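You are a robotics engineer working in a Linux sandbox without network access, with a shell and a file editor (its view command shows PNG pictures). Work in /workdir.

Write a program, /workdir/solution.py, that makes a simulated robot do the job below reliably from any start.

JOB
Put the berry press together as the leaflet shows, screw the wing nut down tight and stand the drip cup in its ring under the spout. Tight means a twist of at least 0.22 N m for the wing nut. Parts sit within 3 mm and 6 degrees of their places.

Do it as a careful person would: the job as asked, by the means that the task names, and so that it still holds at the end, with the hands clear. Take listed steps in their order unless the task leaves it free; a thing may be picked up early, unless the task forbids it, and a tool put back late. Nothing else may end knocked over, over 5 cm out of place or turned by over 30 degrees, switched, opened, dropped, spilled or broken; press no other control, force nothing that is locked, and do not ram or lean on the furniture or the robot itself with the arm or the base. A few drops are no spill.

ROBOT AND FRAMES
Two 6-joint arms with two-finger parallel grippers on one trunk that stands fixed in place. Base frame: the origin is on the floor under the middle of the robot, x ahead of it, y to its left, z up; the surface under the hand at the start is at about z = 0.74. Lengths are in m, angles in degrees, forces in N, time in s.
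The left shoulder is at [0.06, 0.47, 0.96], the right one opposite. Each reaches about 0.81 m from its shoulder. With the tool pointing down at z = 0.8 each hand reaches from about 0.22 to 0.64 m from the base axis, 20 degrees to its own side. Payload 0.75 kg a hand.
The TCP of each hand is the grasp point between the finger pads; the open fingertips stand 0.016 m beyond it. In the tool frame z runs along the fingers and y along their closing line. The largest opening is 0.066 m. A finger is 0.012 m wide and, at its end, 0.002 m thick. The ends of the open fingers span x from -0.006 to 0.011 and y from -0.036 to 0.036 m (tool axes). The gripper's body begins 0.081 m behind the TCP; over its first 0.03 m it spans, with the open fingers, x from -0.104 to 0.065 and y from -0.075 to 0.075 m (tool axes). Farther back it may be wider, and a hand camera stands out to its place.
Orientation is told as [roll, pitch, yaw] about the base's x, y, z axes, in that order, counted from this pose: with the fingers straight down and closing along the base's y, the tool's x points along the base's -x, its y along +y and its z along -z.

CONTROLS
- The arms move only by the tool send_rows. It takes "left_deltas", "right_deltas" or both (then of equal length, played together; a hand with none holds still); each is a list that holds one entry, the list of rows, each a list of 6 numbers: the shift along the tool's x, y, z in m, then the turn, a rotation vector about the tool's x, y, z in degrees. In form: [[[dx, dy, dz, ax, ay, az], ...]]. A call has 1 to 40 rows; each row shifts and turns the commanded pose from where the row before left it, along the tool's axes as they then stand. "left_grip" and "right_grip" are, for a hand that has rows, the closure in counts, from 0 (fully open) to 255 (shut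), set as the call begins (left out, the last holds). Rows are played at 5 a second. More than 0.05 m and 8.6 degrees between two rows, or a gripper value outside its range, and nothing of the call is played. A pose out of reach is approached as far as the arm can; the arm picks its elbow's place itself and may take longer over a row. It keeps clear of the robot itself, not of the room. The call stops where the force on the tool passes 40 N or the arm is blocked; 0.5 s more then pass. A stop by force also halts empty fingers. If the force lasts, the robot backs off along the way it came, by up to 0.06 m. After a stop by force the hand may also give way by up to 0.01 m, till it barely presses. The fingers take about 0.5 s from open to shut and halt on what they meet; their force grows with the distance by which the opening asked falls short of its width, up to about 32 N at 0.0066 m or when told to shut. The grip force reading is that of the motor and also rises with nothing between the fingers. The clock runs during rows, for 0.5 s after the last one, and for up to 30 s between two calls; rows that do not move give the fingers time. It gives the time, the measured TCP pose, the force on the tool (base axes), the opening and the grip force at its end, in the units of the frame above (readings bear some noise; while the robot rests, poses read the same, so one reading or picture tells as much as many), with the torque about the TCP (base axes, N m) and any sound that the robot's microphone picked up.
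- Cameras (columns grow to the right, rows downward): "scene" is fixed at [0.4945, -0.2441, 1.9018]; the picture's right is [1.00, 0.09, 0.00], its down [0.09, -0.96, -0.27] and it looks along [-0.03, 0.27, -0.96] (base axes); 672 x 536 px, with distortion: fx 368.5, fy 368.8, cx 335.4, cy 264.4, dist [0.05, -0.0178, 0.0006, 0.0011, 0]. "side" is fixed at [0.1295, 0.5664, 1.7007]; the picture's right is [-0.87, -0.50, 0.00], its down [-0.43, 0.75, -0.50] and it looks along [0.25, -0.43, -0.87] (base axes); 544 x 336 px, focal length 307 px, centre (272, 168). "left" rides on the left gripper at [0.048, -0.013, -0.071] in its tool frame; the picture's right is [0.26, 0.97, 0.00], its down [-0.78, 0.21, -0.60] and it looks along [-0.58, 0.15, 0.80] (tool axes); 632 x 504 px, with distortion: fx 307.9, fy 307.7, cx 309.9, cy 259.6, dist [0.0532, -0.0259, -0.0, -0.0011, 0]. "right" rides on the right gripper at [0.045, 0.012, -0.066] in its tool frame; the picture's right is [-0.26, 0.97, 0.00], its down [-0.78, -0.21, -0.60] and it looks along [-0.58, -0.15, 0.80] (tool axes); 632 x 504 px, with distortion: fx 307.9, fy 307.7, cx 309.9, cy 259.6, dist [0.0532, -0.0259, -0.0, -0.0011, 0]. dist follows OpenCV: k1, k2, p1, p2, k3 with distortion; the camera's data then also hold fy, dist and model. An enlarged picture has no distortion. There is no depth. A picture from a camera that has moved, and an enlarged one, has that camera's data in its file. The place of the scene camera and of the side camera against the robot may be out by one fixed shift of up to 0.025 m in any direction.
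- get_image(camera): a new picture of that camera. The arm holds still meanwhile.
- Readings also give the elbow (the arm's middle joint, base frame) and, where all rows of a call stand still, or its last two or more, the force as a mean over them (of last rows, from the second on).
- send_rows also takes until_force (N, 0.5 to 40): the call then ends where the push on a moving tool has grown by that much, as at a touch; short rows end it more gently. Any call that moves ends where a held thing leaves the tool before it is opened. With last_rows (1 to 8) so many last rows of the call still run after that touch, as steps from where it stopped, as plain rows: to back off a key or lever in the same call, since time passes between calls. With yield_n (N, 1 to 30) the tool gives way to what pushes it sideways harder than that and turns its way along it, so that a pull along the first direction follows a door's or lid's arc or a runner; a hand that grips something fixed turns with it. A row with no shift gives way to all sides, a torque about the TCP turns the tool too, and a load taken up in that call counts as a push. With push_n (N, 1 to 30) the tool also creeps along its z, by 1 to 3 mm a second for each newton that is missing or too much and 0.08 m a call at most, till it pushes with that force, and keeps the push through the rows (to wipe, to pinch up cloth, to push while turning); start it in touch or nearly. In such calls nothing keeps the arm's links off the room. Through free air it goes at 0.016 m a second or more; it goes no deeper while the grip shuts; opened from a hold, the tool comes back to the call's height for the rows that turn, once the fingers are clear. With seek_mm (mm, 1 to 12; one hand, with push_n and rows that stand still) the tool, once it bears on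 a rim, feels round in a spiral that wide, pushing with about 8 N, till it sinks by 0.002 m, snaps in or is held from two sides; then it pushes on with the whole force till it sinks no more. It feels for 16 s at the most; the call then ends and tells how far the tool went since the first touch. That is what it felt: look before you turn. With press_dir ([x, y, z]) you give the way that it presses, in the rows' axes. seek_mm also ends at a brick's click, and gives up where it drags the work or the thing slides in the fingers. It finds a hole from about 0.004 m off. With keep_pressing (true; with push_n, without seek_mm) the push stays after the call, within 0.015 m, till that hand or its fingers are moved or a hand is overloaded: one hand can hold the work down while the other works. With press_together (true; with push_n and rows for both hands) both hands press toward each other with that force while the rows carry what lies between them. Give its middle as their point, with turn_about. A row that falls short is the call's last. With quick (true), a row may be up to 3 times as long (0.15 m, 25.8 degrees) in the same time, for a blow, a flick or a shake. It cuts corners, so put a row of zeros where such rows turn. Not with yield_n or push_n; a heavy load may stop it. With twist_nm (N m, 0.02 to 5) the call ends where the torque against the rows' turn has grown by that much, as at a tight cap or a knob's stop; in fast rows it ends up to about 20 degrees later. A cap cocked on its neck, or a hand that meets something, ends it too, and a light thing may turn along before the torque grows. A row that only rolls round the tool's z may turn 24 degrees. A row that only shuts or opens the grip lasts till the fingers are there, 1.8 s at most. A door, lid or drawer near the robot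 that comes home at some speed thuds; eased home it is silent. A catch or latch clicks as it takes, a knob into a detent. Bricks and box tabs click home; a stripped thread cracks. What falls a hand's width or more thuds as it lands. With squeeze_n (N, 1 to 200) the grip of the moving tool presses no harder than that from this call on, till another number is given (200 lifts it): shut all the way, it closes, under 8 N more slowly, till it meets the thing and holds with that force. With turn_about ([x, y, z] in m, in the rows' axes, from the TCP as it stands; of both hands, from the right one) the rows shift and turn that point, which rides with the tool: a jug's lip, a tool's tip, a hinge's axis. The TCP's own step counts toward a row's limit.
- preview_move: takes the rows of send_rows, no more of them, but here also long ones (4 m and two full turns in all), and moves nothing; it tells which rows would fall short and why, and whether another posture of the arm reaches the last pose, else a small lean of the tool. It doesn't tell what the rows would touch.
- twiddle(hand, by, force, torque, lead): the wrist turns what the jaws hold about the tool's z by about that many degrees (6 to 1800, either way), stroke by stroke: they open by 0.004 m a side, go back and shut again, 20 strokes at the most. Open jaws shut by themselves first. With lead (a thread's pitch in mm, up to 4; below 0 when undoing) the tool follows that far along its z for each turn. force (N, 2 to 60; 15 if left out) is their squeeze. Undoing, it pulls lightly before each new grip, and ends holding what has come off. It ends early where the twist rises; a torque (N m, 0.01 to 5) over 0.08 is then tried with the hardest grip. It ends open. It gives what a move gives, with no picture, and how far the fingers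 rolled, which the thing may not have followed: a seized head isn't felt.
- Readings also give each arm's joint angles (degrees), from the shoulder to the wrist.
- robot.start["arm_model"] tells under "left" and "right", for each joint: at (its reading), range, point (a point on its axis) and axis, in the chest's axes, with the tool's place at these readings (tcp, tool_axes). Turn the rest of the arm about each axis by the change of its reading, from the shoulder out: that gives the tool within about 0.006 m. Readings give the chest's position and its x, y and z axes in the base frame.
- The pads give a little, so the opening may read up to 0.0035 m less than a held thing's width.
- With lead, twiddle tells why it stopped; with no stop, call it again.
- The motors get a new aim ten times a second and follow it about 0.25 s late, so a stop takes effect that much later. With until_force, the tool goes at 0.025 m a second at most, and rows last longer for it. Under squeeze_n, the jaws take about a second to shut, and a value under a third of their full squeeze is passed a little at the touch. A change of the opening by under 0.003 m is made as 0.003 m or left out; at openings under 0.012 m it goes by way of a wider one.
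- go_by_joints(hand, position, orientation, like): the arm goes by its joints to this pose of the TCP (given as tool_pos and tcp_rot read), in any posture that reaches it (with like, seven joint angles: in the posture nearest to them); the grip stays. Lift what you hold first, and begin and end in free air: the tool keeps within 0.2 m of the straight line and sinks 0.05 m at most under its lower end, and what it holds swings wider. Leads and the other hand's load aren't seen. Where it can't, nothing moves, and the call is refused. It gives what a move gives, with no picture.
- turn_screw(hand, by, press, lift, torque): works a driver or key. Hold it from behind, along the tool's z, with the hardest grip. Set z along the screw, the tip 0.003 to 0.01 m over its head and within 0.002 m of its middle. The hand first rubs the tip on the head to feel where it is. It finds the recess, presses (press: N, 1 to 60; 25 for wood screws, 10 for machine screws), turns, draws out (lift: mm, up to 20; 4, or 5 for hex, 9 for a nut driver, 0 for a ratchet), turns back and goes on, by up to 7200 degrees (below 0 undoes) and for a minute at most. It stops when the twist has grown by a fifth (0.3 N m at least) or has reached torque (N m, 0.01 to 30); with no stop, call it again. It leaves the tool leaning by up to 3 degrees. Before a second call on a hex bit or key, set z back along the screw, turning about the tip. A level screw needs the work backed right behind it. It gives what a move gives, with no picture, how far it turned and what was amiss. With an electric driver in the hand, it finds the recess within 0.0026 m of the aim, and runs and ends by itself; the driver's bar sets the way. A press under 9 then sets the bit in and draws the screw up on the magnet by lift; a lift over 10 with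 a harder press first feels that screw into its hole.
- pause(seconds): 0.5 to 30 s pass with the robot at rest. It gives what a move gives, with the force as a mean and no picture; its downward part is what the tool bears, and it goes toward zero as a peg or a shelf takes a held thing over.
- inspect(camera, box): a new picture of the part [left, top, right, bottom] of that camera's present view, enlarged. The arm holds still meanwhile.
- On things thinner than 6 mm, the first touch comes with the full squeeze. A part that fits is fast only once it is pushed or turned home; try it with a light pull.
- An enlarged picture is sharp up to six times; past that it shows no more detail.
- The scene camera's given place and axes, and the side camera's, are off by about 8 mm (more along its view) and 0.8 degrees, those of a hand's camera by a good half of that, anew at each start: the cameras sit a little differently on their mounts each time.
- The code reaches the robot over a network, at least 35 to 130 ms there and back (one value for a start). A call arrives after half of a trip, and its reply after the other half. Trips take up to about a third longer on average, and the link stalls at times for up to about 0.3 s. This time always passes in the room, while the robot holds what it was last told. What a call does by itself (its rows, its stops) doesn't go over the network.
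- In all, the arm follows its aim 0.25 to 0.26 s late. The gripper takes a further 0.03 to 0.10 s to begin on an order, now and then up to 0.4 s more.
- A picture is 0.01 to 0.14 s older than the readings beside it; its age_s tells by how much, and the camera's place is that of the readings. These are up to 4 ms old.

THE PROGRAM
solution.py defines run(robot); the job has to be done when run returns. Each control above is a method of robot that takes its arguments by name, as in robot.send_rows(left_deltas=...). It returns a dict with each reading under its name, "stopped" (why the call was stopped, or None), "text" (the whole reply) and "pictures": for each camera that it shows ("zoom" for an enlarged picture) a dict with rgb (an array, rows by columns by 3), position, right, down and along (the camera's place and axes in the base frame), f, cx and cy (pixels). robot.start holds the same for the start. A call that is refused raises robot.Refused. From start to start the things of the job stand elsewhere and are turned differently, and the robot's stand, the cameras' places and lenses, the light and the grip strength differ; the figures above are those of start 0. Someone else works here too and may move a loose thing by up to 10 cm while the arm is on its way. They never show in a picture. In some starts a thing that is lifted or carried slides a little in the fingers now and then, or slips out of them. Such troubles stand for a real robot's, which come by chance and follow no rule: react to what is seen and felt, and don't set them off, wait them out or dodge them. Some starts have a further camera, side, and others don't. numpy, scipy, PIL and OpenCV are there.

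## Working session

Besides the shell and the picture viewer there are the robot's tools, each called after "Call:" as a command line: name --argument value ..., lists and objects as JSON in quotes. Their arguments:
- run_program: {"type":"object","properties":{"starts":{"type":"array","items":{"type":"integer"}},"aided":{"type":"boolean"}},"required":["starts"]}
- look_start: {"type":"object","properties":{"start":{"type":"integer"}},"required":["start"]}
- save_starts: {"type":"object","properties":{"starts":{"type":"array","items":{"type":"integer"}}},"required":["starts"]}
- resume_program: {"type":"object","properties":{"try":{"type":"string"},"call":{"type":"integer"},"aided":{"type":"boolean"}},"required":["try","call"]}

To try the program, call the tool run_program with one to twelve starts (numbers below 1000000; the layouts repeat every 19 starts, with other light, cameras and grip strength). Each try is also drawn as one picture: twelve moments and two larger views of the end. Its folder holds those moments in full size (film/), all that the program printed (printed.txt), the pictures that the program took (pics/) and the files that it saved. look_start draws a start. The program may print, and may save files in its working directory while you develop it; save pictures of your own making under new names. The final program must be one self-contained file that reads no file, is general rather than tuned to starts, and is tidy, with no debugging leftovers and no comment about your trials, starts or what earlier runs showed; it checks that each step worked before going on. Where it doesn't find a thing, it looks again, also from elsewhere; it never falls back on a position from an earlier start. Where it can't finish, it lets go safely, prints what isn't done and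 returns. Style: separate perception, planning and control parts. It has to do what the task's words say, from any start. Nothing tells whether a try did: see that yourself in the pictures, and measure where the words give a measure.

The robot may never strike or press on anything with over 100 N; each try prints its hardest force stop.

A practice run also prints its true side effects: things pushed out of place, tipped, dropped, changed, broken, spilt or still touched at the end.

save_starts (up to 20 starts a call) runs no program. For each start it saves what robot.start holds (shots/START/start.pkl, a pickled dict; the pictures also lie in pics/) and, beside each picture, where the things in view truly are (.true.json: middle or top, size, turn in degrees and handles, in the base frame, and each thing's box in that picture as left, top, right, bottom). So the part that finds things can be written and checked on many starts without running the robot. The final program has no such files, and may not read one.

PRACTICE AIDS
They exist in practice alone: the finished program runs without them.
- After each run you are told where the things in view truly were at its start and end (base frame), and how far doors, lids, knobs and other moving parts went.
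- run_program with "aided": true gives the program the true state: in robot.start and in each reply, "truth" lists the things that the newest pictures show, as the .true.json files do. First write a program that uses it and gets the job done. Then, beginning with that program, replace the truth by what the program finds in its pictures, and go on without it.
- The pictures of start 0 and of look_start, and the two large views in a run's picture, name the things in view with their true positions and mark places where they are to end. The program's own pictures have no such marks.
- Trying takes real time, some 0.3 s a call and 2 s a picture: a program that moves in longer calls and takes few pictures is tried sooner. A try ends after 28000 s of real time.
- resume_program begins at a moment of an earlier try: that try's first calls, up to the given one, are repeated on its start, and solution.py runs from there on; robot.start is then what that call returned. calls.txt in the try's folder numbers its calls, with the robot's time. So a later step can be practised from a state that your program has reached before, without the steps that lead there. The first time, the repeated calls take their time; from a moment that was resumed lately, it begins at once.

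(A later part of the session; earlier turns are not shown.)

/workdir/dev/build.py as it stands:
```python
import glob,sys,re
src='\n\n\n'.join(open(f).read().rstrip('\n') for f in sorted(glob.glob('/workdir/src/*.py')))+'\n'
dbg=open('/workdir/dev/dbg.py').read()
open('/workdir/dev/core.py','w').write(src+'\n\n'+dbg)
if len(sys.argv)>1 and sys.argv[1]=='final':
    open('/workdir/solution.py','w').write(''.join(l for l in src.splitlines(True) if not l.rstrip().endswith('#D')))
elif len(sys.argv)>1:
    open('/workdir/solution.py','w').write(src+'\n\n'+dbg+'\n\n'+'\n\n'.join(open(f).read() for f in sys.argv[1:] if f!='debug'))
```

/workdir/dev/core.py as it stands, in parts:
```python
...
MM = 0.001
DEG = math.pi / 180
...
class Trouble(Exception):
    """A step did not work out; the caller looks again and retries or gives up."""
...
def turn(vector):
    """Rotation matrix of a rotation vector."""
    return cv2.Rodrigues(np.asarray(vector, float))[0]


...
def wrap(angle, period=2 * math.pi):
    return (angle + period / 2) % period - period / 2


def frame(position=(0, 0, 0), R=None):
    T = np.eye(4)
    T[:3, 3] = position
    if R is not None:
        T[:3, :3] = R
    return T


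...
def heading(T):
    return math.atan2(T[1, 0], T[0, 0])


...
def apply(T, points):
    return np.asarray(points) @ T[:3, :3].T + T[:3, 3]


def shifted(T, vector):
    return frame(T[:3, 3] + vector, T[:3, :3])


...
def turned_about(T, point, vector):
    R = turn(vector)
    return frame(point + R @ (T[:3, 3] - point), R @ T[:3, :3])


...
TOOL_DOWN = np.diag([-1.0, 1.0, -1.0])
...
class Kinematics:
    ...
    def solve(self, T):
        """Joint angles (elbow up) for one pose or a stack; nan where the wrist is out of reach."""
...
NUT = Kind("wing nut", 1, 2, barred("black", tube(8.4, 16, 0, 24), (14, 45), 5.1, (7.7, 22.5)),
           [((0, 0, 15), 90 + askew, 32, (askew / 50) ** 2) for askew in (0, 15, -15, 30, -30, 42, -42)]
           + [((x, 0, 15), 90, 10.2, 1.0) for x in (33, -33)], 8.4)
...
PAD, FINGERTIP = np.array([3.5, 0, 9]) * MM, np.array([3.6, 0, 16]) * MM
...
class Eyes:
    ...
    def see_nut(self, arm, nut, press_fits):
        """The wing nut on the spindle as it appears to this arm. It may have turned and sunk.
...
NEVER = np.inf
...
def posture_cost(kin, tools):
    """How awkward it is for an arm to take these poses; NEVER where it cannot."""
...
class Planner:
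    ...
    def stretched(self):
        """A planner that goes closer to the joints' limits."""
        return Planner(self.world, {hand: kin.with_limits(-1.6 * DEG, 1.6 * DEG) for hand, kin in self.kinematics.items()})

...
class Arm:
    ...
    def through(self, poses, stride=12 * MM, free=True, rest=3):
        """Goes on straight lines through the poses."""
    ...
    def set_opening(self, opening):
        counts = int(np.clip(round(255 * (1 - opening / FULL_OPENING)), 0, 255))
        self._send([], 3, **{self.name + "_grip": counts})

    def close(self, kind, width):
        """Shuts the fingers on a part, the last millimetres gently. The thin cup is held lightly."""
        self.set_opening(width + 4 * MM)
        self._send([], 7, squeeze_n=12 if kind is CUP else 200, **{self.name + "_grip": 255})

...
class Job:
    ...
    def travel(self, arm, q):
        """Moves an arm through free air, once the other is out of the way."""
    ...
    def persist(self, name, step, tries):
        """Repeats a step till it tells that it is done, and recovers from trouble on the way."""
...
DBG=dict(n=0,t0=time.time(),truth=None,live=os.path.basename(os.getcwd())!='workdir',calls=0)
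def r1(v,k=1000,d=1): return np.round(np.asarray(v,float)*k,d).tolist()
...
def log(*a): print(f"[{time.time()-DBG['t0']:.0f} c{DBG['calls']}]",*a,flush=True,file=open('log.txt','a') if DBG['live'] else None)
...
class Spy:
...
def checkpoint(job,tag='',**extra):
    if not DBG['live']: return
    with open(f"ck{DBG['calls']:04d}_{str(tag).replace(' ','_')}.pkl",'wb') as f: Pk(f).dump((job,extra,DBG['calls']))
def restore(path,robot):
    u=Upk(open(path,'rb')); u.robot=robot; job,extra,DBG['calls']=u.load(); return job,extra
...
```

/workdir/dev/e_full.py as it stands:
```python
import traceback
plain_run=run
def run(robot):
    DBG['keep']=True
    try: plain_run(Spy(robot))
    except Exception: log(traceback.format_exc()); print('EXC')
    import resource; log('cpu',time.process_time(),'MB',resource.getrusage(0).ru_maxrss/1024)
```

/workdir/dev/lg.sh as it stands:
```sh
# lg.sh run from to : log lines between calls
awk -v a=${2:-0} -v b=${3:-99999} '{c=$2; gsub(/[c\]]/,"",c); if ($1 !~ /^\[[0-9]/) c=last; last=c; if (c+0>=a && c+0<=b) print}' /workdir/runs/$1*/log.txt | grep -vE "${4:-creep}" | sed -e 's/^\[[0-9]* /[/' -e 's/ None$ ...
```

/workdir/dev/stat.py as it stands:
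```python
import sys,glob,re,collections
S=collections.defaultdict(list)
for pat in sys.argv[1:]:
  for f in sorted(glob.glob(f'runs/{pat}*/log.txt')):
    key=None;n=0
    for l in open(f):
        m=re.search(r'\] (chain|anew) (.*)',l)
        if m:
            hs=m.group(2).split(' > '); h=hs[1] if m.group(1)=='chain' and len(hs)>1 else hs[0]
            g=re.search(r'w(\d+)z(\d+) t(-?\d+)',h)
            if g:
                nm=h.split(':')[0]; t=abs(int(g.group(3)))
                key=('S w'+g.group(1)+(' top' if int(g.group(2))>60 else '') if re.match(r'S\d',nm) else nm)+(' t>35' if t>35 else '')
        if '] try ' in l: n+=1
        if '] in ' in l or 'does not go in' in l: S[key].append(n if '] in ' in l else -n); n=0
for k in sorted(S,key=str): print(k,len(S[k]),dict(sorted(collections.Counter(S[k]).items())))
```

```bash
cd /workdir; bash dev/lg.sh 050_start54 0 900 'try|  draw|held|offsets|lower|press |in 0|at part|slip|closed' | cut -c1-420 | head -60
```

```text
[c42] ===== at[33,-4]:l 0.6 w26z15 t-30 o48 > sieve:l 0.8 w26z15 t-30 o41
[c47] see sieve disc 0.88 0.68 [-2.2, 1.3, -0.2]mm [-0.2, -0.7, -0.0]deg
[c47] chain at[32,-4]:l 0.6 w26z15 t-31 o48 > sieve:l 0.8 w26z15 t-30 o41
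[c50] see sieve disc 0.9 0.89 [0.4, 0.5, -0.2]mm [0.1, 0.1, 0.0]deg
[c83] down [1.3, 1.2, 0.6]mm [0.1, -0.1, 0.7]deg
[c87] seated 0.93 0.94 0.47 [-0.2, 0.6, 1.1]mm [-0.4, 0.2, 0.0]deg
[c87] ===== at[49,69]:l 0.0 w14z52 t0 o36 > spot[37,7]:l 0.2 w14z52 t-0 o29 > spot[37,7]:l 0.2 w14z52 t15 o29 > S6:l 0.4 w14z52 t15 o29
[c90] see stave 0.93 0.99 [3.8, -0.9, 1.6]mm [-0.5, -0.4, 0.6]deg
[c90] chain at[50,69]:l 0.0 w14z52 t-0 o36 > spot[37,7]:l 0.2 w14z52 t-0 o29 > spot[37,7]:l 0.2 w14z52 t15 o29 > S6:l 0.4 w14z52 t15 o29
[c93] see stave 0.8 0.99 [-0.6, 0.3, -0.2]mm [-0.1, 0.1, -0.2]deg
[c111] down [2.7, -1.2, -1.2]mm [0.0, -0.5, -0.0]deg
[c114] carried True
[c134] follow 0.89 [0.2, -0.3, 0.0]mm [0.0, -0.0, -0.1]deg
[c134] recall 16 []
[c134] survey [('stave', 0.63)] 16
[c134] staves [([-401.0, -80.0, 48.0], 0.95), ([-366.0, -145.0, 47.0], 0.93), ([-191.0, -8.0, 48.0], 0.93), ([-124.0, 210.0, 39.0], 0.9), ([-198.0, 122.0, 47.0], 0.89), ([-185.0, 58.0, 48.0]
[c134] ===== at[37,7]:l 0.3 w14z52 t23 o36 > S6:l 0.5 w14z52 t22 o29
[c137] see stave 0.91 1.0 [-0.5, 1.5, 1.9]mm [-0.7, 1.4, -0.1]deg
[c137] chain at[37,7]:l 0.2 w14z52 t15 o36 > S6:l 0.4 w14z52 t15 o29
[c140] see stave 0.79 0.98 [0.1, -0.5, -2.1]mm [-0.0, 0.1, 0.3]deg
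[c161] down [-0.5, -0.1, 1.7]mm [-0.0, 0.2, 0.5]deg
[c165] seated 0.87 0.88 0.8 [0.1, -0.0, 2.0]mm [0.2, 0.0, -0.1]deg
[c165] carried False
[c185] follow 0.88 [0.3, -0.3, 0.0]mm [0.0, -0.0, -0.1]deg
[c185] recall 16 []
[c185] survey [] 16
[c185] staves [([-401.0, -80.0, 47.0], 0.95), ([-366.0, -145.0, 47.0], 0.94), ([-191.0, -8.0, 48.0], 0.92), ([-198.0, 122.0, 47.0], 0.91), ([-124.0, 210.0, 39.0], 0.9), ([-185.0, 58.0, 48.0]
[c185] ===== at[27,28]:l 0.1 w14z52 t15 o36 > S3:l 0.4 w14z52 t15 o29
[c188] see stave 0.98 0.97 [1.3, 0.9, -0.5]mm [-0.2, -0.2, 0.6]deg
[c188] chain at[27,28]:l 0.1 w14z52 t15 o36 > S3:l 0.4 w14z52 t15 o29
[c191] see stave 0.87 0.98 [0.1, 0.1, 0.4]mm [0.0, -0.3, 0.1]deg
[c212] down [-1.2, 0.4, 1.1]mm [0.2, 0.2, 0.1]deg
[c216] seated 0.61 0.7 0.83 [0.2, 0.0, 1.2]mm [0.2, 0.1, 0.3]deg
```

```bash
cd /workdir; python3 dev/build.py dev/e_full.py
```

```text
(no output)
```

Call:
run_program --starts '[73,62,63,64,65]'

```text
start 73: the program ran to its end; ended at 1505 s after 836 calls; force stops 0; side effects: none; picture: runs/051_start73/film.png
truly, at the start (base frame, m): sieve disc middle [0.327, -0.034, 0.759], turned 164.0 degrees; basket stave middle [0.5, 0.693, 0.779], turned -98.0 degrees; basket stave middle [0.275, 0.287, 0.779], turned -43.0 degrees; basket stave middle [0.293, 0.585, 0.787], turned -18.0 degrees; basket stave middle [0.495, 0.405, 0.787], turned 67.0 degrees; basket stave middle [0.357, 0.621, 0.787], turned -142.0 degrees; basket stave middle [0.43, 0.411, 0.787], turned -124.0 degrees; basket stave middle [0.559, 0.418, 0.787], turned 131.0 degrees; basket stave middle [0.647, 0.344, 0.779], turned -137.0 degrees; steel hoop middle [0.535, 0.539, 0.764], turned 164.0 degrees; press plate middle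 [0.343, -0.199, 0.778], turned -180.0 degrees; spacer block middle [0.633, 0.054, 0.745], turned -43.0 degrees; spacer block middle [0.528, -0.337, 0.745], turned -163.0 degrees; thrust washer middle [0.458, -0.21, 0.76], turned -90.0 degrees; drip cup middle [0.453, -0.007, 0.765], turned 18.0 degrees; wing nut middle [0.63, 0.236, 0.752], turned 166.0 degrees
truly, at the end (base frame, m): sieve disc middle [0.438, 0.22, 0.825], turned 15.0 degrees; basket stave middle [0.438, 0.165, 0.853], turned 90.0 degrees; basket stave middle [0.399, 0.181, 0.853], turned -135.0 degrees; basket stave middle [0.399, 0.259, 0.853], turned -45.0 degrees; basket stave middle [0.493, 0.22, 0.853], turned 180.0 degrees; basket stave middle [0.438, 0.274, 0.853], turned -90.0 degrees; basket stave middle [0.383, 0.22, 0.853], turned 0.0 degrees; basket stave middle [0.477, 0.181, 0.853], turned 135.0 degrees; basket stave middle [0.477, 0.259, 0.853], turned -135.0 degrees; steel hoop middle [0.438, 0.221, 0.881], turned 90.0 degrees; press plate middle [0.438, 0.219, 0.866], turned 105.0 degrees; spacer block middle [0.439, 0.219, 0.901], turned 170.0 degrees; spacer block middle [0.439, 0.219, 0.912], turned 11.0 degrees; thrust washer middle [0.438, 0.22, 0.922], turned 123.0 degrees; drip cup middle [0.44, 0.088, 0.775], turned 49.0 degrees; wing nut middle [0.438, 0.22, 0.938], turned 131.0 degrees
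upper spacer block: the right arm stopped: stopped in row 7 (right hand): the held thing left the tool; the commanded pose is now the measured one
The press is together, the nut is tight, the cup is in its ring.

start 62: the program ran to its end; ended at 1737 s after 898 calls; force stops 0; side effects: none; picture: runs/051_start62/film.png
truly, at the start (base frame, m): sieve disc middle [0.557, -0.23, 0.759], turned 24.0 degrees; basket stave middle [0.502, 0.358, 0.779], turned 1.0 degrees; basket stave middle [0.447, 0.409, 0.787], turned -161.0 degrees; basket stave middle [0.445, 0.458, 0.787], turned 160.0 degrees; basket stave middle [0.353, 0.563, 0.787], turned -172.0 degrees; basket stave middle [0.327, 0.687, 0.747], turned -92.0 degrees; basket stave middle [0.625, 0.312, 0.779], turned -115.0 degrees; basket stave middle [0.603, 0.271, 0.779], turned -107.0 degrees; basket stave middle [0.403, 0.363, 0.779], turned 178.0 degrees; steel hoop middle [0.542, 0.591, 0.761], turned -146.0 degrees; press plate middle [0.331, -0.104, 0.778], turned -91.0 degrees; spacer block middle [0.643, -0.11, 0.745], turned 70.0 degrees; spacer block middle [0.436, -0.095, 0.753], turned 115.0 degrees; thrust washer middle [0.458, -0.21, 0.76], turned -90.0 degrees; drip cup middle [0.627, 0.071, 0.757], turned 112.0 degrees; wing nut middle [0.361, -0.335, 0.752], turned -91.0 degrees
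truly, at the end (base frame, m): basket stave middle [0.438, 0.165, 0.853], turned 90.0 degrees; basket stave middle [0.399, 0.258, 0.853], turned -45.0 degrees; basket stave middle [0.477, 0.181, 0.853], turned -45.0 degrees; basket stave middle [0.383, 0.22, 0.853], turned 0.0 degrees; basket stave middle [0.438, 0.275, 0.853], turned -90.0 degrees; basket stave middle [0.493, 0.22, 0.853], turned 180.0 degrees; basket stave middle [0.477, 0.259, 0.853], turned -135.0 degrees; basket stave middle [0.399, 0.181, 0.853], turned 45.0 degrees; steel hoop middle [0.439, 0.219, 0.881], turned 90.0 degrees; press plate middle [0.439, 0.219, 0.866], turned -80.0 degrees; spacer block middle [0.439, 0.22, 0.912], turned 69.0 degrees; spacer block middle [0.438, 0.22, 0.901], turned -123.0 degrees; thrust washer middle [0.438, 0.219, 0.922], turned -91.0 degrees; drip cup middle [0.439, 0.085, 0.775], turned -141.0 degrees; wing nut middle [0.438, 0.22, 0.938], turned 116.0 degrees
press plate: the left arm stopped: stopped in row 8 (left hand): the held thing left the tool; the commanded pose is now the measured one
The press is together, the nut is tight, the cup is in its ring.

start 63: the program ran to its end; ended at 1398 s after 733 calls; force stops 0; side effects: none; picture: runs/051_start63/film.png
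truly, at the start (base frame, m): sieve disc middle [0.411, -0.14, 0.759], turned -91.0 degrees; basket stave middle [0.336, 0.602, 0.779], turned -80.0 degrees; basket stave middle [0.291, 0.177, 0.779], turned -72.0 degrees; basket stave middle [0.465, 0.325, 0.787], turned 38.0 degrees; basket stave middle [0.343, 0.408, 0.787], turned 4.0 degrees; basket stave middle [0.63, 0.357, 0.779], turned -133.0 degrees; basket stave middle [0.606, 0.209, 0.779], turned 158.0 degrees; basket stave middle [0.275, 0.238, 0.779], turned 178.0 degrees; basket stave middle [0.646, 0.071, 0.779], turned -96.0 degrees; steel hoop middle [0.511, 0.481, 0.761], turned -84.0 degrees; press plate middle [0.527, -0.193, 0.778], turned -87.0 degrees; spacer block middle [0.304, -0.425, 0.745], turned 48.0 degrees; spacer block middle [0.409, -0.389, 0.745], turned 57.0 degrees; thrust washer middle [0.518, -0.29, 0.76], turned -91.0 degrees; drip cup middle [0.653, -0.28, 0.765], turned -144.0 degrees; wing nut middle [0.621, -0.09, 0.76], turned 146.0 degrees
truly, at the end (base frame, m): sieve disc middle [0.438, 0.119, 0.825], turned -171.0 degrees; basket stave middle [0.477, 0.081, 0.853], turned 135.0 degrees; basket stave middle [0.438, 0.175, 0.853], turned 90.0 degrees; basket stave middle [0.477, 0.159, 0.853], turned -135.0 degrees; basket stave middle [0.438, 0.065, 0.853], turned -90.0 degrees; basket stave middle [0.493, 0.12, 0.853], turned -180.0 degrees; basket stave middle [0.383, 0.12, 0.853], turned 180.0 degrees; basket stave middle [0.399, 0.159, 0.853], turned 135.0 degrees; basket stave middle [0.399, 0.081, 0.853], turned -135.0 degrees; steel hoop middle [0.437, 0.119, 0.881], turned 90.0 degrees; press plate middle [0.437, 0.12, 0.866], turned -166.0 degrees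; spacer block middle [0.438, 0.121, 0.912], turned -89.0 degrees; spacer block middle [0.437, 0.12, 0.901], turned -79.0 degrees; thrust washer middle [0.438, 0.119, 0.922], turned 30.0 degrees; drip cup middle [0.439, -0.013, 0.775], turned -114.0 degrees; wing nut middle [0.438, 0.12, 0.938], turned -175.0 degrees
sieve disc: the sieve disc is not where it was
The press is together, the nut is tight, the cup is in its ring.

start 64: the program ran to its end; ended at 1569 s after 784 calls; force stops 0; side effects: none; picture: runs/051_start64/film.png
truly, at the start (base frame, m): sieve disc middle [0.353, -0.328, 0.759], turned -94.0 degrees; basket stave middle [0.245, 0.394, 0.787], turned -15.0 degrees; basket stave middle [0.611, 0.143, 0.747], turned 168.0 degrees; basket stave middle [0.467, 0.424, 0.787], turned 154.0 degrees; basket stave middle [0.247, 0.031, 0.779], turned 7.0 degrees; basket stave middle [0.425, 0.289, 0.787], turned 62.0 degrees; basket stave middle [0.225, -0.028, 0.779], turned 143.0 degrees; basket stave middle [0.323, 0.104, 0.755], turned -84.0 degrees; basket stave middle [0.523, 0.07, 0.747], turned -107.0 degrees; steel hoop middle [0.568, 0.32, 0.759], turned 4.0 degrees; press plate middle [0.352, -0.505, 0.778], turned 119.0 degrees; spacer block middle [0.482, -0.315, 0.753], turned -80.0 degrees; spacer block middle [0.458, -0.406, 0.753], turned -94.0 degrees; thrust washer middle [0.452, -0.484, 0.76], turned -94.0 degrees; drip cup middle [0.588, -0.459, 0.765], turned 48.0 degrees; wing nut middle [0.591, -0.287, 0.76], turned 97.0 degrees
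truly, at the end (base frame, m): sieve disc middle [0.388, -0.031, 0.825], turned 175.0 degrees; basket stave middle [0.388, -0.085, 0.853], turned -90.0 degrees; basket stave middle [0.333, -0.03, 0.853], turned -1.0 degrees; basket stave middle [0.349, -0.069, 0.853], turned -135.0 degrees; basket stave middle [0.443, -0.03, 0.853], turned 0.0 degrees; basket stave middle [0.427, 0.008, 0.853], turned -135.0 degrees; basket stave middle [0.427, -0.069, 0.853], turned -45.0 degrees; basket stave middle [0.388, 0.025, 0.853], turned -90.0 degrees; basket stave middle [0.349, 0.009, 0.853], turned 135.0 degrees; steel hoop middle [0.387, -0.031, 0.881], turned -90.0 degrees; press plate middle [0.389, -0.03, 0.866], turned -17.0 degrees; spacer block middle [0.389, -0.03, 0.912], turned 120.0 degrees; spacer block middle [0.389, -0.03, 0.901], turned 119.0 degrees; thrust washer middle [0.388, -0.03, 0.922], turned 160.0 degrees; drip cup middle [0.39, -0.163, 0.775], turned 152.0 degrees; wing nut middle [0.388, -0.03, 0.938], turned 28.0 degrees
The press is together, the nut is tight, the cup is in its ring.

start 65: the program ran to its end; ended at 1638 s after 822 calls; force stops 0; side effects: none; picture: runs/051_start65/film.png
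truly, at the start (base frame, m): sieve disc middle [0.505, -0.533, 0.751], turned 7.0 degrees; basket stave middle [0.461, 0.484, 0.779], turned 6.0 degrees; basket stave middle [0.42, 0.516, 0.779], turned -73.0 degrees; basket stave middle [0.369, 0.016, 0.779], turned -166.0 degrees; basket stave middle [0.398, -0.049, 0.779], turned -8.0 degrees; basket stave middle [0.531, 0.192, 0.787], turned -150.0 degrees; basket stave middle [0.443, 0.303, 0.787], turned -4.0 degrees; basket stave middle [0.713, 0.118, 0.779], turned -28.0 degrees; basket stave middle [0.507, 0.326, 0.787], turned 113.0 degrees; steel hoop middle [0.656, 0.275, 0.76], turned -11.0 degrees; press plate middle [0.46, -0.344, 0.778], turned -173.0 degrees; spacer block middle [0.59, -0.288, 0.753], turned 49.0 degrees; spacer block middle [0.448, -0.24, 0.753], turned 31.0 degrees; thrust washer middle [0.548, -0.4, 0.76], turned -90.0 degrees; drip cup middle [0.635, -0.43, 0.765], turned -29.0 degrees; wing nut middle [0.692, -0.247, 0.76], turned -144.0 degrees
truly, at the end (base frame, m): sieve disc middle [0.538, 0.02, 0.825], turned -68.0 degrees; basket stave middle [0.578, 0.059, 0.853], turned 45.0 degrees; basket stave middle [0.538, -0.035, 0.853], turned 90.0 degrees; basket stave middle [0.5, 0.059, 0.853], turned 135.0 degrees; basket stave middle [0.577, -0.019, 0.853], turned -45.0 degrees; basket stave middle [0.483, 0.02, 0.853], turned -180.0 degrees; basket stave middle [0.593, 0.02, 0.853], turned 180.0 degrees; basket stave middle [0.538, 0.075, 0.853], turned 90.0 degrees; basket stave middle [0.5, -0.019, 0.853], turned -135.0 degrees; steel hoop middle [0.538, 0.021, 0.881], turned -89.0 degrees; press plate middle [0.539, 0.02, 0.866], turned 10.0 degrees; spacer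 block middle [0.538, 0.02, 0.912], turned 33.0 degrees; spacer block middle [0.539, 0.019, 0.901], turned 155.0 degrees; thrust washer middle [0.538, 0.02, 0.922], turned 63.0 degrees; drip cup middle [0.537, -0.113, 0.775], turned 33.0 degrees; wing nut middle [0.538, 0.02, 0.938], turned -170.0 degrees
tightening: the fingertips ride up on the wing nut
The press is together, the nut is tight, the cup is in its ring.
```

```bash
cd /workdir; python3 dev/stat.py 051; grep -h "recall\|DOUBT\|TROUBLE\|cpu" runs/051*/log.txt | cut -c1-160; bash dev/lg.sh 051_start65 0 2000 'xxx' | awk '/TROUBLE|friction|draw|nut /' | tail -75 | cut -c1-170
```

```text
S w14 30 {1: 26, 2: 4}
S w14 t>35 3 {1: 2, 7: 1}
S w14 top 1 {4: 1}
S w32 t>35 4 {1: 3, 2: 1}
S w6 top t>35 2 {1: 2}
drip  5 {1: 5}
hoop 5 {1: 5}
lower 3 {1: 2, 2: 1}
lower t>35 2 {1: 1, 3: 1}
press 2 {1: 2}
press t>35 3 {1: 1, 2: 2}
sieve 2 {1: 2}
sieve t>35 3 {1: 3}
thrus 3 {1: 3}
thrus t>35 2 {1: 1, 2: 1}
upper 3 {1: 3}
upper t>35 2 {1: 2}
wing  3 {1: 3}
wing  t>35 2 {2: 2}
[94 c21] recall 15 ['stave']
[548 c396] recall 15 ['stave']
[652 c477] TROUBLE press plate the left arm stopped: stopped in row 8 (left hand): the held thing left the tool; the commanded pose is now the measured one
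[669 c497] recall 16 []
[1155 c866] recall 16 []
[1197 c898] cpu 147.006506471 MB 337.14453125
[62 c21] recall 16 []
[105 c48] TROUBLE sieve disc the sieve disc is not where it was
[142 c67] recall 16 []
[952 c701] recall 16 []
[985 c733] cpu 91.509006008 MB 338.8515625
[105 c21] recall 16 []
[1065 c752] recall 16 []
[1099 c784] cpu 141.042160524 MB 337.04296875
[76 c17] recall 16 []
[975 c733] TROUBLE tightening the fingertips ride up on the wing nut
[986 c748] recall 16 []
[1021 c790] recall 16 []
[1057 c822] cpu 89.300526445 MB 336.21875
[71 c21] recall 16 []
[624 c526] TROUBLE upper spacer block the right arm stopped: stopped in row 7 (right hand): the held thing left the tool; the commanded pose is now the measured
[641 c546] recall 16 []
[975 c804] recall 16 []
[1004 c836] cpu 108.016976789 MB 331.8203125
[c666] see wing nut 0.76 0.84 [-0.9, 1.5, -2.1]mm [1.9, 0.9, 0.0]deg
[c669] see wing nut 0.76 0.92 [-0.2, -1.6, 2.2]mm [-1.3, -0.7, 0.1]deg
[c710] friction [[13.3, -13.6, 1.0], [-11.5, 11.3, -3.1], [-11.8, 12.8, -3.5], [13.9, -13.9, 2.5], [12.4, -12.5, 1.5]]
[c711] nut 0.79 0.72 [1.2, 1.5, 199.5]mm [0.0, 0.6, 132.2]deg 42.3 [0.14, 0.08, 0.09]
[c716] nut 0.75 0.56 [2.0, 2.2, 198.3]mm [0.1, 0.2, 41.0]deg -48.9 [0.08, 0.08, 0.04]
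[c718] nut 0.76 0.58 [1.9, 2.3, 196.3]mm [0.1, 0.4, 38.7]deg -51.2 [0.07, 0.08, 0.04]
[c720] nut 0.79 0.57 [1.9, 2.3, 194.5]mm [0.1, 0.2, 43.3]deg -46.6 [0.07, 0.07, 0.03]
[c722] nut 0.76 0.56 [1.9, 2.6, 192.2]mm [0.2, 0.2, 40.6]deg -49.3 [0.07, 0.07, 0.04]
[c724] nut 0.79 0.54 [2.0, 2.4, 190.5]mm [0.1, 0.2, 40.4]deg -49.5 [0.07, 0.07, 0.03]
[c726] nut 0.74 0.55 [1.7, 2.3, 188.6]mm [0.0, 0.2, 40.0]deg -49.9 [0.07, 0.07, 0.04]
[c727]   draw -108 0 [28.1, 18.7] twist -0.1 [10.3, -10.9, 1.9] [7.1, 4.6, 5.9]
[c728]   draw -114 5 [28.0, 18.6] twist -0.14 [10.2, -7.9, 1.1] [11.7, 7.1, 8.5]
[c729]   draw -123 12 [27.8, 18.5] twist -0.05 [12.8, -10.3, 2.8] [15.3, 9.9, 11.3]
[c730]   draw -131 18 [28.2, 18.8] twist 0.05 [16.1, -12.3, 3.1] [19.2, 11.5, 14.6]
[c731]   draw -141 26 [29.9, 19.6] twist 0.05 [15.8, -13.1, 4.4] [21.9, 12.0, 18.9]
[c733] TROUBLE tightening the fingertips ride up on the wing nut
[c756] friction [[13.5, -13.1, 1.1], [-10.8, 10.8, -3.4], [-12.2, 12.1, -2.9], [13.4, -13.6, 1.0], [13.9, -13.9, 1.2]]
[c757] nut 0.84 0.61 [-0.7, -0.8, 187.1]mm [0.6, 1.4, 115.5]deg 25.6 [0.18, 0.11, 0.13]
[c760]   draw 113 0 [36.2, 9.7] twist -0.21 [0.1, -0.7, 3.8] [0.7, 1.7, 0.7]
[c761]   draw 104 9 [35.7, 9.5] twist -0.13 [-6.6, 6.8, 0.0] [0.1, 1.0, 0.7]
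[c762]   draw 95 19 [35.4, 9.7] twist -0.15 [-7.0, 7.4, -0.9] [-0.4, 0.4, 1.1]
[c763]   draw 85 29 [33.9, 9.6] twist -0.14 [-7.7, 6.2, -0.3] [-1.1, -1.5, 1.2]
[c764]   draw 74 39 [36.8, 8.6] twist -0.17 [-8.0, 7.2, -1.3] [-0.7, 0.2, 0.0]
[c765]   draw 65 49 [35.0, 9.7] twist -0.16 [-8.4, 7.2, -0.8] [-1.5, -1.0, 0.3]
[c766]   draw 54 60 [36.5, 10.3] twist -0.13 [-9.5, 8.2, -0.5] [-0.8, -0.3, 0.3]
[c767]   draw 45 69 [45.8, 10.6] twist -0.19 [-7.9, 9.2, -0.4] [5.4, 7.0, 0.1]
[c768]   draw 40 76 [45.2, 10.3] twist 0.18 [-13.9, 14.7, 1.6] [7.0, 12.0, -0.8]
[c769]   draw 37 80 [44.7, 10.7] twist 0.27 [-15.3, 16.2, 2.0] [10.0, 15.5, -1.3]
[c770]   draw 36 81 [44.5, 10.7] twist 0.38 [-16.2, 18.6, 0.8] [12.4, 20.2, -2.0]
[c771]   draw 33 84 [44.5, 10.7] twist 0.07 [-10.3, 14.1, 2.7] [15.5, 23.9, -2.7]
[c772]   draw 28 91 [43.9, 10.7] twist 0.71 [-21.8, 24.2, 1.6] [17.6, 28.1, -3.5]
[c775] nut 0.78 0.37 [-0.7, 0.2, 187.4]mm [0.8, 1.4, 99.9]deg 10.0 [0.19, 0.13, 0.16]
```

```bash
cd /workdir; cat dev/e_tight.py; echo ------; cat dev/e_crank.py; echo ------; cat dev/e_nut.py; ls runs | tr '\n' ' '
```

```text
import traceback
def run(robot):
    DBG['keep']=False
    job,ex=restore('/workdir/runs/043_start46/ck0905_nut_on.pkl',Spy(robot))
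    try:
        goal=[g for g in job.goals if g.kind is NUT][0]
        job.persist("tightening", functools.partial(job.tighten, goal.part), 5)
        goal=job.goals[-1]; job.persist(goal.name, functools.partial(job.advance, goal), 20); job.finish()
    except Exception: log(traceback.format_exc()); print('EXC')
------
def run(robot):
    DBG['keep']=True
    job,ex=restore('/workdir/runs/025_start9/ck0300_cranked.pkl',Spy(robot))
    nut=job.steps[-2][0].part; crank,a,foot=ex['crank'],ex['a'],ex['foot']; arm=job.arms[crank.hand]
    for k in range(3):
        n=36
        arm.through([crank.tool(foot-Z*PITCH*(i+1)/36,a-(i+1)*10*DEG) for i in range(n)],10*MM,free=False)
        log('miss',r1(arm.miss(arm.aimed_pose,FINGERTIP)),r1(arm.force,1))
        T=job.eyes.see_nut(arm,nut); foot=T[:3,3].copy(); log('tip-wing',wrap(a-heading(T),math.pi)/DEG)
    checkpoint(job,'cranked',crank=crank,a=a,foot=foot)
    try:
      for i in range(120):
        a-=8*DEG
        arm.through([crank.tool(foot-Z*min(2*MM,PITCH*i/45),a)],free=False)
        t=np.array([math.sin(a),-math.cos(a),0]); r=np.array([math.cos(a),math.sin(a),0]); B=np.array([t,r,Z])
        m=B@arm.miss(arm.aimed_pose,FINGERTIP)
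        log(i,round(wrap(a)/DEG),'miss',r1(m),'F',r1(B@arm.force,1),'dq',r1(arm.q-arm.aimed_q,1/DEG,2),'tau',r1(arm.kin.jacobian(arm.q).T@np.r_[arm.force,DBG['r']['right_wrist_torque']],1,2),DBG['r'].get('sound') or DBG['r'].get('sounds') or '')
        if m[0]<-8*MM: job.eyes.see_nut(arm,nut)
        if m[0]<-40*MM: break
    except Trouble as e: log(e)
    log(DBG['r']['text'])
------
def start_thread(self, arm, put, seat):
    for h in (6,3):
        arm.through([arm.holding_at(seat,h*MM)])
    log('at',off(arm,seat),r1(arm.force,1))
    h=arm.lower(seat,-16*MM,2*MM)
    log('low',off(arm,seat),r1(arm.force,1))
    self.sight(arm,put); check_truth(self,arm.held,'nut',arm.held_pose)
    log('seen',off(arm,seat))
    checkpoint(self,'nut down',put=put,seat=seat)
    for k in range(1,7):
        T=turned_about(seat,seat[:3,3],-Z*15*DEG*k)
        arm.through([arm.holding_at(T,h-2.5*MM)],8*MM,free=False)
        log('turn',k,off(arm,T),r1(arm.force,1))
    v=self.eyes.hand_view(arm); self.eyes.see_held(arm,v); keep_look(self,arm,v,None); check_truth(self,arm.held,'nut',arm.held_pose)
    log(true_of(NUT,seat[:3,3]))
    for dz in (0,3,6):
        arm.through([arm.holding_at(T,h+dz*MM)],8*MM,free=False)
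        log('pull',dz,off(arm,T),r1(arm.force,1))
    arm.through([arm.holding_at(T,h-1*MM)],8*MM,free=False)
Job.start_thread=start_thread
def run(robot):
    job=Job(Spy(robot)); job.prepare()
    for goal in itertools.chain(*job.steps):
        if goal.kind in (STAVE,HOOP,CUP): continue
        job.fulfil(goal)
    log(true_of(NUT,goal.seat[:3,3]))
    checkpoint(job,'nut on')
002_start11 003_start18 004_start18 006_start18 006_start3 006_start7 007_start0 007_start18 008_start0 008_start7 009_start1 009_start20 010_start1 010_start20 011_start0 011_start1 011_start2 011_start3 011_start4 011_start5 011_start6 011_start7 011_start8 011_start9 012_start10 012_start11 012_start12 012_start13 012_start14 012_start15 012_start16 012_start17 012_start18 013_start1 014_start1 015_start1 016_start1 017_start1 018_start1 018_start5 018_start9 019_start0 019_start1 019_start10 019_start17 019_start5 019_start9 020_start0 020_start1 020_start5 020_start9 021_start0 021_start1 021_start5 021_start9 022_start9 023_start9 024_start3 024_start9 025_start9 026_start9 027_start19 027_start21 027_start22 027_start28 028_start14 028_start16 028_start18 028_start5 029_start23 029_start33 029_start35 029_start37 030_start24 030_start38 030_start39 030_start40 030_start41 031_start39 032_start25 032_start26 032_start27 032_start29 032_start47 033_start26 034_start30 034_start31 034_start32 034_start34 034_start36 036_start31 037_start31 037_start42 037_start43 037_start44 037_start45 038_start31 038_start43 039_start31 039_start43 040_start42 040_start43 041_start31 041_start42 042_start42 042_start43 043_start46 043_start48 043_start49 043_start50 043_start51 044_start51 045_start51 046_start46 047_start46 048_start52 048_start53 048_start56 048_start57 048_start58 049_start54 049_start55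 049_start59 049_start60 049_start61 050_start54 051_start62 051_start63 051_start64 051_start65 051_start73 
```

```bash
cd /workdir; ls runs/051_start73 | grep ck | tail -4; cat > dev/e_undo.py <<'EOF'
import traceback,glob
def run(robot):
    DBG['keep']=False
    job,ex=restore(glob.glob('/workdir/runs/051_start73/ck*_nut_on.pkl')[0],Spy(robot))
    try:
        goal=[g for g in job.goals if g.kind is NUT][0]; nut=goal.part
        job.persist("tightening", functools.partial(job.tighten, nut), 5)
        checkpoint(job,'tight')
        arm=job.arms['left']; best=None
        for a in (0,180):
            R=turn(Z*(heading(nut.T)+a*DEG))@TOOL_DOWN; T=frame(apply(nut.T,15*MM*Z)-R@PAD,R)
            c=posture_cost(arm.kin,np.array([T,shifted(T,50*MM*Z),turned_about(T,nut.middle,Z*40*DEG)])).max(); log(a,c)
            if best is None or c<best[0]: best=c,a,T
        _,a,T=best
        job.travel(arm,arm.kin.solve(shifted(T,50*MM*Z))); arm.set_opening(60*MM)
        fits=[]; N=job.eyes.see_nut(arm,nut,fits)
        R=turn(Z*(heading(T)+wrap(heading(N)-heading(T),math.pi)))@turn(-Z*heading(T))@T[:3,:3]; T=frame(apply(N,15*MM*Z)-R@PAD,R); c=N[:3,3]
        tq=lambda:DBG['r']['left_wrist_torque'][2]
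        for k in (2,4,6,8,6,4,2,0,-2,-4,-2,0):
            arm.through([turned_about(shifted(T,30*MM*Z),c,Z*k*DEG)],free=False); log('free',k,tq())
        arm.through([shifted(T,15*MM*Z)]); arm.through([T],free=False); arm.close(NUT,32*MM); log('closed',arm.opening,tq())
        for k in range(1,26):
            arm.through([turned_about(T,c,Z*k*1.5*DEG)],free=False,rest=4)
            s='undo',k*1.5,'got',round(wrap(heading(arm.pose)-heading(T))/DEG,1),'tq',tq(),r1(arm.force,1)
            if k%3==0: s+=(round(heading(job.eyes.see_nut(arm,nut,fits))/DEG,1),)
            log(*s)
        arm.set_opening(60*MM); arm.through([shifted(arm.aimed_pose,40*MM*Z)],free=False)
    except Exception: log(traceback.format_exc()); print('EXC')
EOF
python3 dev/build.py dev/e_undo.py
```

```text
ck0665_thrust_washer.pkl
ck0701_wing_nut.pkl
ck0712_nut_on.pkl
ck0823_drip_cup.pkl
```

Call:
resume_program --try "051_start73" --call 712

```text
start 73: the program ran to its end; ended at 1525 s after 149 calls; force stops 0; side effects: none; picture: runs/052_start73/film.png
truly, at the start (base frame, m): sieve disc middle [0.327, -0.034, 0.759], turned 164.0 degrees; basket stave middle [0.5, 0.693, 0.779], turned -98.0 degrees; basket stave middle [0.275, 0.287, 0.779], turned -43.0 degrees; basket stave middle [0.293, 0.585, 0.787], turned -18.0 degrees; basket stave middle [0.495, 0.405, 0.787], turned 67.0 degrees; basket stave middle [0.357, 0.621, 0.787], turned -142.0 degrees; basket stave middle [0.43, 0.411, 0.787], turned -124.0 degrees; basket stave middle [0.559, 0.418, 0.787], turned 131.0 degrees; basket stave middle [0.647, 0.344, 0.779], turned -137.0 degrees; steel hoop middle [0.535, 0.539, 0.764], turned 164.0 degrees; press plate middle [0.343, -0.199,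 0.778], turned -180.0 degrees; spacer block middle [0.633, 0.054, 0.745], turned -43.0 degrees; spacer block middle [0.528, -0.337, 0.745], turned -163.0 degrees; thrust washer middle [0.458, -0.21, 0.76], turned -90.0 degrees; drip cup middle [0.453, -0.007, 0.765], turned 18.0 degrees; wing nut middle [0.63, 0.236, 0.752], turned 166.0 degrees
truly, at the end (base frame, m): sieve disc middle [0.438, 0.22, 0.825], turned 15.0 degrees; basket stave middle [0.438, 0.165, 0.853], turned 90.0 degrees; basket stave middle [0.399, 0.181, 0.853], turned -135.0 degrees; basket stave middle [0.399, 0.259, 0.853], turned -45.0 degrees; basket stave middle [0.493, 0.22, 0.853], turned 180.0 degrees; basket stave middle [0.438, 0.274, 0.853], turned -90.0 degrees; basket stave middle [0.383, 0.22, 0.853], turned 0.0 degrees; basket stave middle [0.477, 0.181, 0.853], turned 135.0 degrees; basket stave middle [0.477, 0.259, 0.853], turned -135.0 degrees; steel hoop middle [0.438, 0.221, 0.881], turned 90.0 degrees; press plate middle [0.438, 0.219, 0.866], turned 105.0 degrees; spacer block middle [0.439, 0.219, 0.901], turned 171.0 degrees; spacer block middle [0.439, 0.219, 0.912], turned 11.0 degrees; thrust washer middle [0.438, 0.22, 0.922], turned 123.0 degrees; drip cup middle [0.453, -0.007, 0.765], turned 18.0 degrees; wing nut middle [0.438, 0.22, 0.938], turned 153.0 degrees
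```

```bash
cd /workdir; bash dev/lg.sh 052_start73 0 2000 'press 0' | tail -85 | cut -c1-170
```

```text
[c753]   draw -161 196 [36.6, 11.7] twist -0.02 [9.5, -8.0, 1.5] [1.8, 1.4, 1.2]
[c754]   draw -170 205 [37.2, 11.0] twist -0.06 [7.9, -6.8, 1.6] [1.1, 0.3, 0.8]
[c755]   draw -180 215 [37.5, 10.9] twist -0.07 [8.3, -6.0, 1.1] [0.3, 0.1, 0.8]
[c756]   draw 172 224 [37.3, 10.9] twist -0.03 [7.5, -6.5, 0.7] [-0.3, -0.8, 0.8]
[c757]   draw 164 232 [36.9, 10.8] twist -0.0 [8.4, -6.8, -0.1] [-1.0, -2.5, 0.8]
[c758]   draw 156 241 [36.5, 10.9] twist 0.02 [5.3, -5.5, 0.3] [-1.4, -3.4, 1.0]
[c759]   draw 143 254 [36.3, 11.3] twist 0.08 [5.5, -6.8, -0.2] [-0.7, -2.4, 1.5]
[c760]   draw 135 263 [35.3, 11.0] twist 0.04 [-7.2, 3.4, 1.4] [-0.9, -3.9, 1.5]
[c761]   draw 123 275 [36.4, 9.6] twist -0.0 [-6.5, 2.7, -0.1] [-0.3, -2.7, 0.3]
[c762]   draw 110 288 [39.3, 10.8] twist -0.03 [-7.2, 3.9, -1.4] [0.1, 0.6, 1.1]
[c763]   draw 101 299 [37.3, 10.8] twist 0.0 [-9.0, 5.0, -0.9] [-0.2, 0.1, 1.3]
[c764]   draw 92 308 [35.8, 10.3] twist -0.04 [-7.9, 3.0, -0.9] [-1.0, -0.8, 1.0]
[c765]   draw 81 319 [38.0, 10.2] twist -0.05 [-8.3, 4.8, -1.6] [-0.3, 1.1, 1.0]
[c766]   draw 70 331 [36.4, 10.0] twist -0.03 [-8.9, 5.2, -0.2] [0.1, 0.2, 0.8]
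[c767]   draw 60 341 [36.4, 10.1] twist -0.05 [-8.6, 5.5, -1.8] [-0.3, 0.5, 0.8]
[c768]   draw 50 351 [37.1, 10.3] twist -0.05 [-8.8, 5.2, -1.8] [-0.1, 1.4, 1.0]
[c769]   draw 41 361 [38.1, 10.7] twist -0.0 [-10.0, 6.2, -0.5] [0.6, 2.9, 1.5]
[c770]   draw 32 371 [37.2, 10.5] twist -0.06 [-8.9, 5.4, -2.0] [0.5, 3.3, 1.6]
[c771]   draw 21 382 [37.2, 10.2] twist -0.03 [-8.6, 6.4, -0.2] [1.1, 3.2, 1.6]
[c772]   draw 12 392 [37.2, 10.2] twist -0.02 [-8.9, 6.4, -1.7] [1.5, 4.0, 1.7]
[c773]   draw 1 404 [36.8, 9.6] twist -0.01 [-10.2, 6.6, -2.4] [1.6, 3.6, 1.2]
[c774]   draw -5 410 [37.2, 9.7] twist 0.04 [-9.1, 8.1, -0.9] [2.6, 5.9, 1.2]
[c775]   draw -12 417 [37.7, 9.4] twist -0.02 [-6.2, 5.8, -0.7] [4.2, 8.2, 0.6]
[c776]   draw -13 418 [37.6, 9.4] twist 0.1 [-7.2, 9.2, -0.5] [6.6, 13.4, 0.4]
[c777]   draw -15 421 [37.7, 9.6] twist 0.2 [-9.1, 12.3, -0.6] [9.1, 18.1, 0.3]
[c778]   draw -16 422 [37.7, 9.3] twist 0.22 [-8.2, 12.7, -1.6] [11.4, 22.0, -0.2]
[c779]   draw -18 424 [37.6, 9.3] twist 0.27 [-8.2, 14.3, 0.3] [13.8, 25.6, -0.6]
[c780]   draw -20 426 [37.5, 9.5] twist 0.31 [-6.8, 14.9, -2.9] [16.3, 29.5, -0.7]
[c781]   draw -22 428 [37.5, 9.3] twist 0.3 [-6.4, 14.5, -0.4] [18.9, 33.2, -1.2]
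[c782]   draw -24 430 [37.4, 9.4] twist 0.36 [-4.9, 15.7, -3.4] [21.6, 36.8, -1.4]
[c783]   draw -25 431 [37.3, 9.7] twist 0.39 [-1.5, 15.0, -0.4] [24.7, 41.1, -1.4]
[c784]   draw -26 433 [37.3, 9.7] twist 0.47 [-4.9, 18.7, -3.8] [27.9, 45.1, -1.6]
[c787] nut 0.74 0.67 [-0.3, -0.2, 186.3]mm [-0.2, 0.6, 41.4]deg -47.7 [0.15, 0.15, 0.31]
[c806] follow 0.75 [0.5, -0.2, 0.0]mm [0.0, 0.0, 0.1]deg
[c806] recall 16 []
[c806] survey [] 16
[c806] 0 0.0
[c806] 180 0.0
[c810] nut 0.75 0.87 [-0.2, -0.4, 186.7]mm [-0.8, 0.5, 41.4]deg -47.8 [0.15, 0.14, 0.3]
[c811] free 2 0.04
[c812] free 4 -0.03
[c813] free 6 0.01
[c814] free 8 0.04
[c815] free 6 -0.01
[c816] free 4 0.03
[c817] free 2 -0.02
[c818] free 0 0.0
[c819] free -2 0.03
[c820] free -4 0.04
[c821] free -2 -0.01
[c822] free 0 -0.06
[c826] closed 0.0316 0.02
[c827] undo 1.5 got 0.6 tq -0.15 [-1.2, 2.1, 4.4]
[c828] undo 3.0 got 2.2 tq -0.12 [-1.6, 0.8, 5.4]
[c830] nut 0.62 0.84 [-0.3, -1.5, 187.3]mm [-2.3, 0.4, 41.8]deg -47.4 [0.11, 0.1, 0.12]
[c830] undo 4.5 got 3.9 tq -0.1 [-1.6, 0.7, 3.7] -47.4
[c831] undo 6.0 got 4.9 tq -0.13 [-0.9, 1.3, 3.1]
[c832] undo 7.5 got 7.0 tq -0.06 [-1.5, 2.4, 3.6]
[c834] nut 0.62 0.77 [-0.0, -0.4, 186.0]mm [-1.0, -0.1, 41.5]deg -47.6 [0.22, 0.14, 0.21]
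[c834] undo 9.0 got 8.6 tq -0.05 [-1.3, 1.5, 4.3] -47.6
[c835] undo 10.5 got 10.3 tq 0.02 [-1.6, 0.6, 3.0]
[c836] undo 12.0 got 12.0 tq 0.05 [-2.1, 1.2, 2.7]
[c838] nut 0.69 0.78 [0.3, 0.7, 185.0]mm [0.2, -0.6, 41.1]deg -48.1 [0.18, 0.12, 0.15]
[c838] undo 13.5 got 13.5 tq 0.05 [-2.6, 2.2, 1.8] -48.1
[c839] undo 15.0 got 14.3 tq -0.08 [-2.1, 0.7, 2.0]
[c840] undo 16.5 got 15.1 tq -0.11 [3.6, -2.2, 8.4]
[c842] nut 0.69 0.77 [0.2, 0.8, 185.0]mm [0.5, -0.5, 41.4]deg -47.8 [0.18, 0.12, 0.16]
[c842] undo 18.0 got 15.8 tq -0.33 [-1.8, 2.3, 1.4] -47.8
[c843] undo 19.5 got 17.6 tq -0.28 [-0.9, 0.8, 6.1]
[c844] undo 21.0 got 19.4 tq -0.26 [3.6, -2.6, 8.2]
[c846] nut 0.67 0.77 [0.1, -0.5, 186.2]mm [-0.5, 0.1, 46.8]deg -42.4 [0.18, 0.11, 0.16]
[c846] undo 22.5 got 20.8 tq -0.3 [-2.1, 3.3, 2.3] -42.4
[c847] undo 24.0 got 22.7 tq -0.15 [4.0, -2.8, 7.6]
[c848] undo 25.5 got 24.1 tq -0.21 [1.1, -0.9, 4.3]
[c850] nut 0.69 0.77 [0.2, -0.5, 186.2]mm [-0.6, 0.1, 51.3]deg -37.9 [0.17, 0.11, 0.15]
[c850] undo 27.0 got 25.4 tq -0.23 [-3.7, 1.3, 3.4] -37.9
[c851] undo 28.5 got 27.7 tq -0.08 [3.3, -2.3, 8.5]
[c852] undo 30.0 got 29.1 tq -0.14 [-2.5, 2.3, 2.6]
[c854] nut 0.67 0.81 [0.2, -0.2, 186.3]mm [-0.3, -0.0, 56.3]deg -32.9 [0.18, 0.11, 0.18]
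[c854] undo 31.5 got 30.5 tq -0.18 [-2.4, 2.3, 2.7] -32.9
[c855] undo 33.0 got 32.5 tq -0.1 [4.4, -3.0, 10.6]
[c856] undo 34.5 got 33.5 tq -0.16 [-2.2, 1.6, 2.7]
[c858] nut 0.69 0.83 [0.2, -0.1, 186.3]mm [-0.4, -0.1, 61.0]deg -28.2 [0.16, 0.1, 0.17]
[c858] undo 36.0 got 35.3 tq -0.13 [-2.9, 2.2, 1.5] -28.2
[c859] undo 37.5 got 36.7 tq -0.1 [-1.5, 2.3, 3.9]
```

```bash
cd /workdir; sed -n 90,96p runs/052_start73/calls.txt | cut -c1-200; head -3 runs/052_start73/calls.txt | cut -c1-200; grep -n "^80[4-8]" runs/052_start73/calls.txt | cut -c1-150; cat > dev/wrench.py <<'EOF'
class Wrench:
    """debug: the wrist as a torque wrench on the nut"""
    def __init__(s,job):
        s.job=job; s.nut=nut=[g for g in job.goals if g.kind is NUT][0].part; best=None
        for arm,a in itertools.product(job.arms.values(),(0,180)):
            R=turn(Z*(heading(nut.T)+a*DEG))@TOOL_DOWN; T=frame(apply(nut.T,15*MM*Z)-R@PAD,R)
            c=posture_cost(job.planner.stretched().kinematics[arm.name],np.array([T,shifted(T,35*MM*Z),turned_about(T,nut.middle,Z*40*DEG),turned_about(T,nut.middle,-Z*50*DEG)])).max()
            if best is None or c<best[0]: best=c,arm,T
        c,s.arm,T=best; arm=s.arm
        if c==NEVER: raise Trouble('no upright grip')
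        job.travel(arm,arm.kin.solve(shifted(T,35*MM*Z))); arm.set_opening(60*MM)
        s.fits=[]; N=job.eyes.see_nut(arm,nut,s.fits); s.h0=heading(N)
        R=turn(Z*wrap(heading(N)-heading(T),math.pi))@T[:3,:3]; s.T=T=frame(apply(N,15*MM*Z)-R@PAD,R); s.c=N[:3,3]
        arm.through([shifted(T,15*MM*Z)]); arm.through([T],free=False); arm.close(NUT,32*MM); s.a=0
    def tq(s): return s.job.eyes.robot.pause(seconds=1.0)[s.arm.name+'_wrist_torque'][2]*0.5+0.5*DBG['r'][s.arm.name+'_wrist_torque'][2]
    def go(s,d,look=False):
        s.a+=d; s.arm.through([turned_about(s.T,s.c,Z*s.a*DEG)],free=False,rest=4); t=s.tq()
        h=wrap(heading(s.job.eyes.see_nut(s.arm,s.nut,s.fits))-s.h0,math.pi)/DEG if look else np.nan
        log('W',s.a,'got',round(wrap(heading(s.arm.pose)-heading(s.T))/DEG,1),'tq',round(t,3),'nut',round(h,1),r1(s.arm.opening),DBG['r'].get('sound') or '')
        return t,h
    def leave(s):
        s.arm.set_opening(60*MM); s.arm.through([shifted(s.arm.aimed_pose,35*MM*Z)],free=False)
EOF
cat > dev/e_undo.py <<'EOF'
import traceback,glob
def run(robot):
    DBG['keep']=False
    job,ex=restore('/workdir/runs/052_start73/ck0806_tight.pkl',Spy(robot))
    try:
        w=Wrench(job); w.go(-10)
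        for k in range(30):
            if w.go(-1.5,True)[0]>0.62: break
        w.go(20)
        for k in range(30): w.go(2.5,k>3)
        w.go(-20)
        for k in range(30):
            if w.go(-2,k>3)[0]>0.42: break
        w.leave()
    except Exception: log(traceback.format_exc()); print('EXC')
EOF
python3 dev/build.py dev/wrench.py dev/e_undo.py
```

```text
90 208.1 s send_rows
91 208.1 s get_image
92 210.1 s send_rows
93 211.5 s send_rows
94 212.8 s send_rows
95 214.6 s send_rows
96 216.4 s send_rows
1 3.8 s send_rows
2 5.8 s send_rows
3 12.3 s send_rows
804:804 1442.5 s inspect
805:805 1442.6 s inspect
806:806 1442.6 s inspect
807:807 1449.9 s send_rows
808:808 1451.9 s send_rows
```

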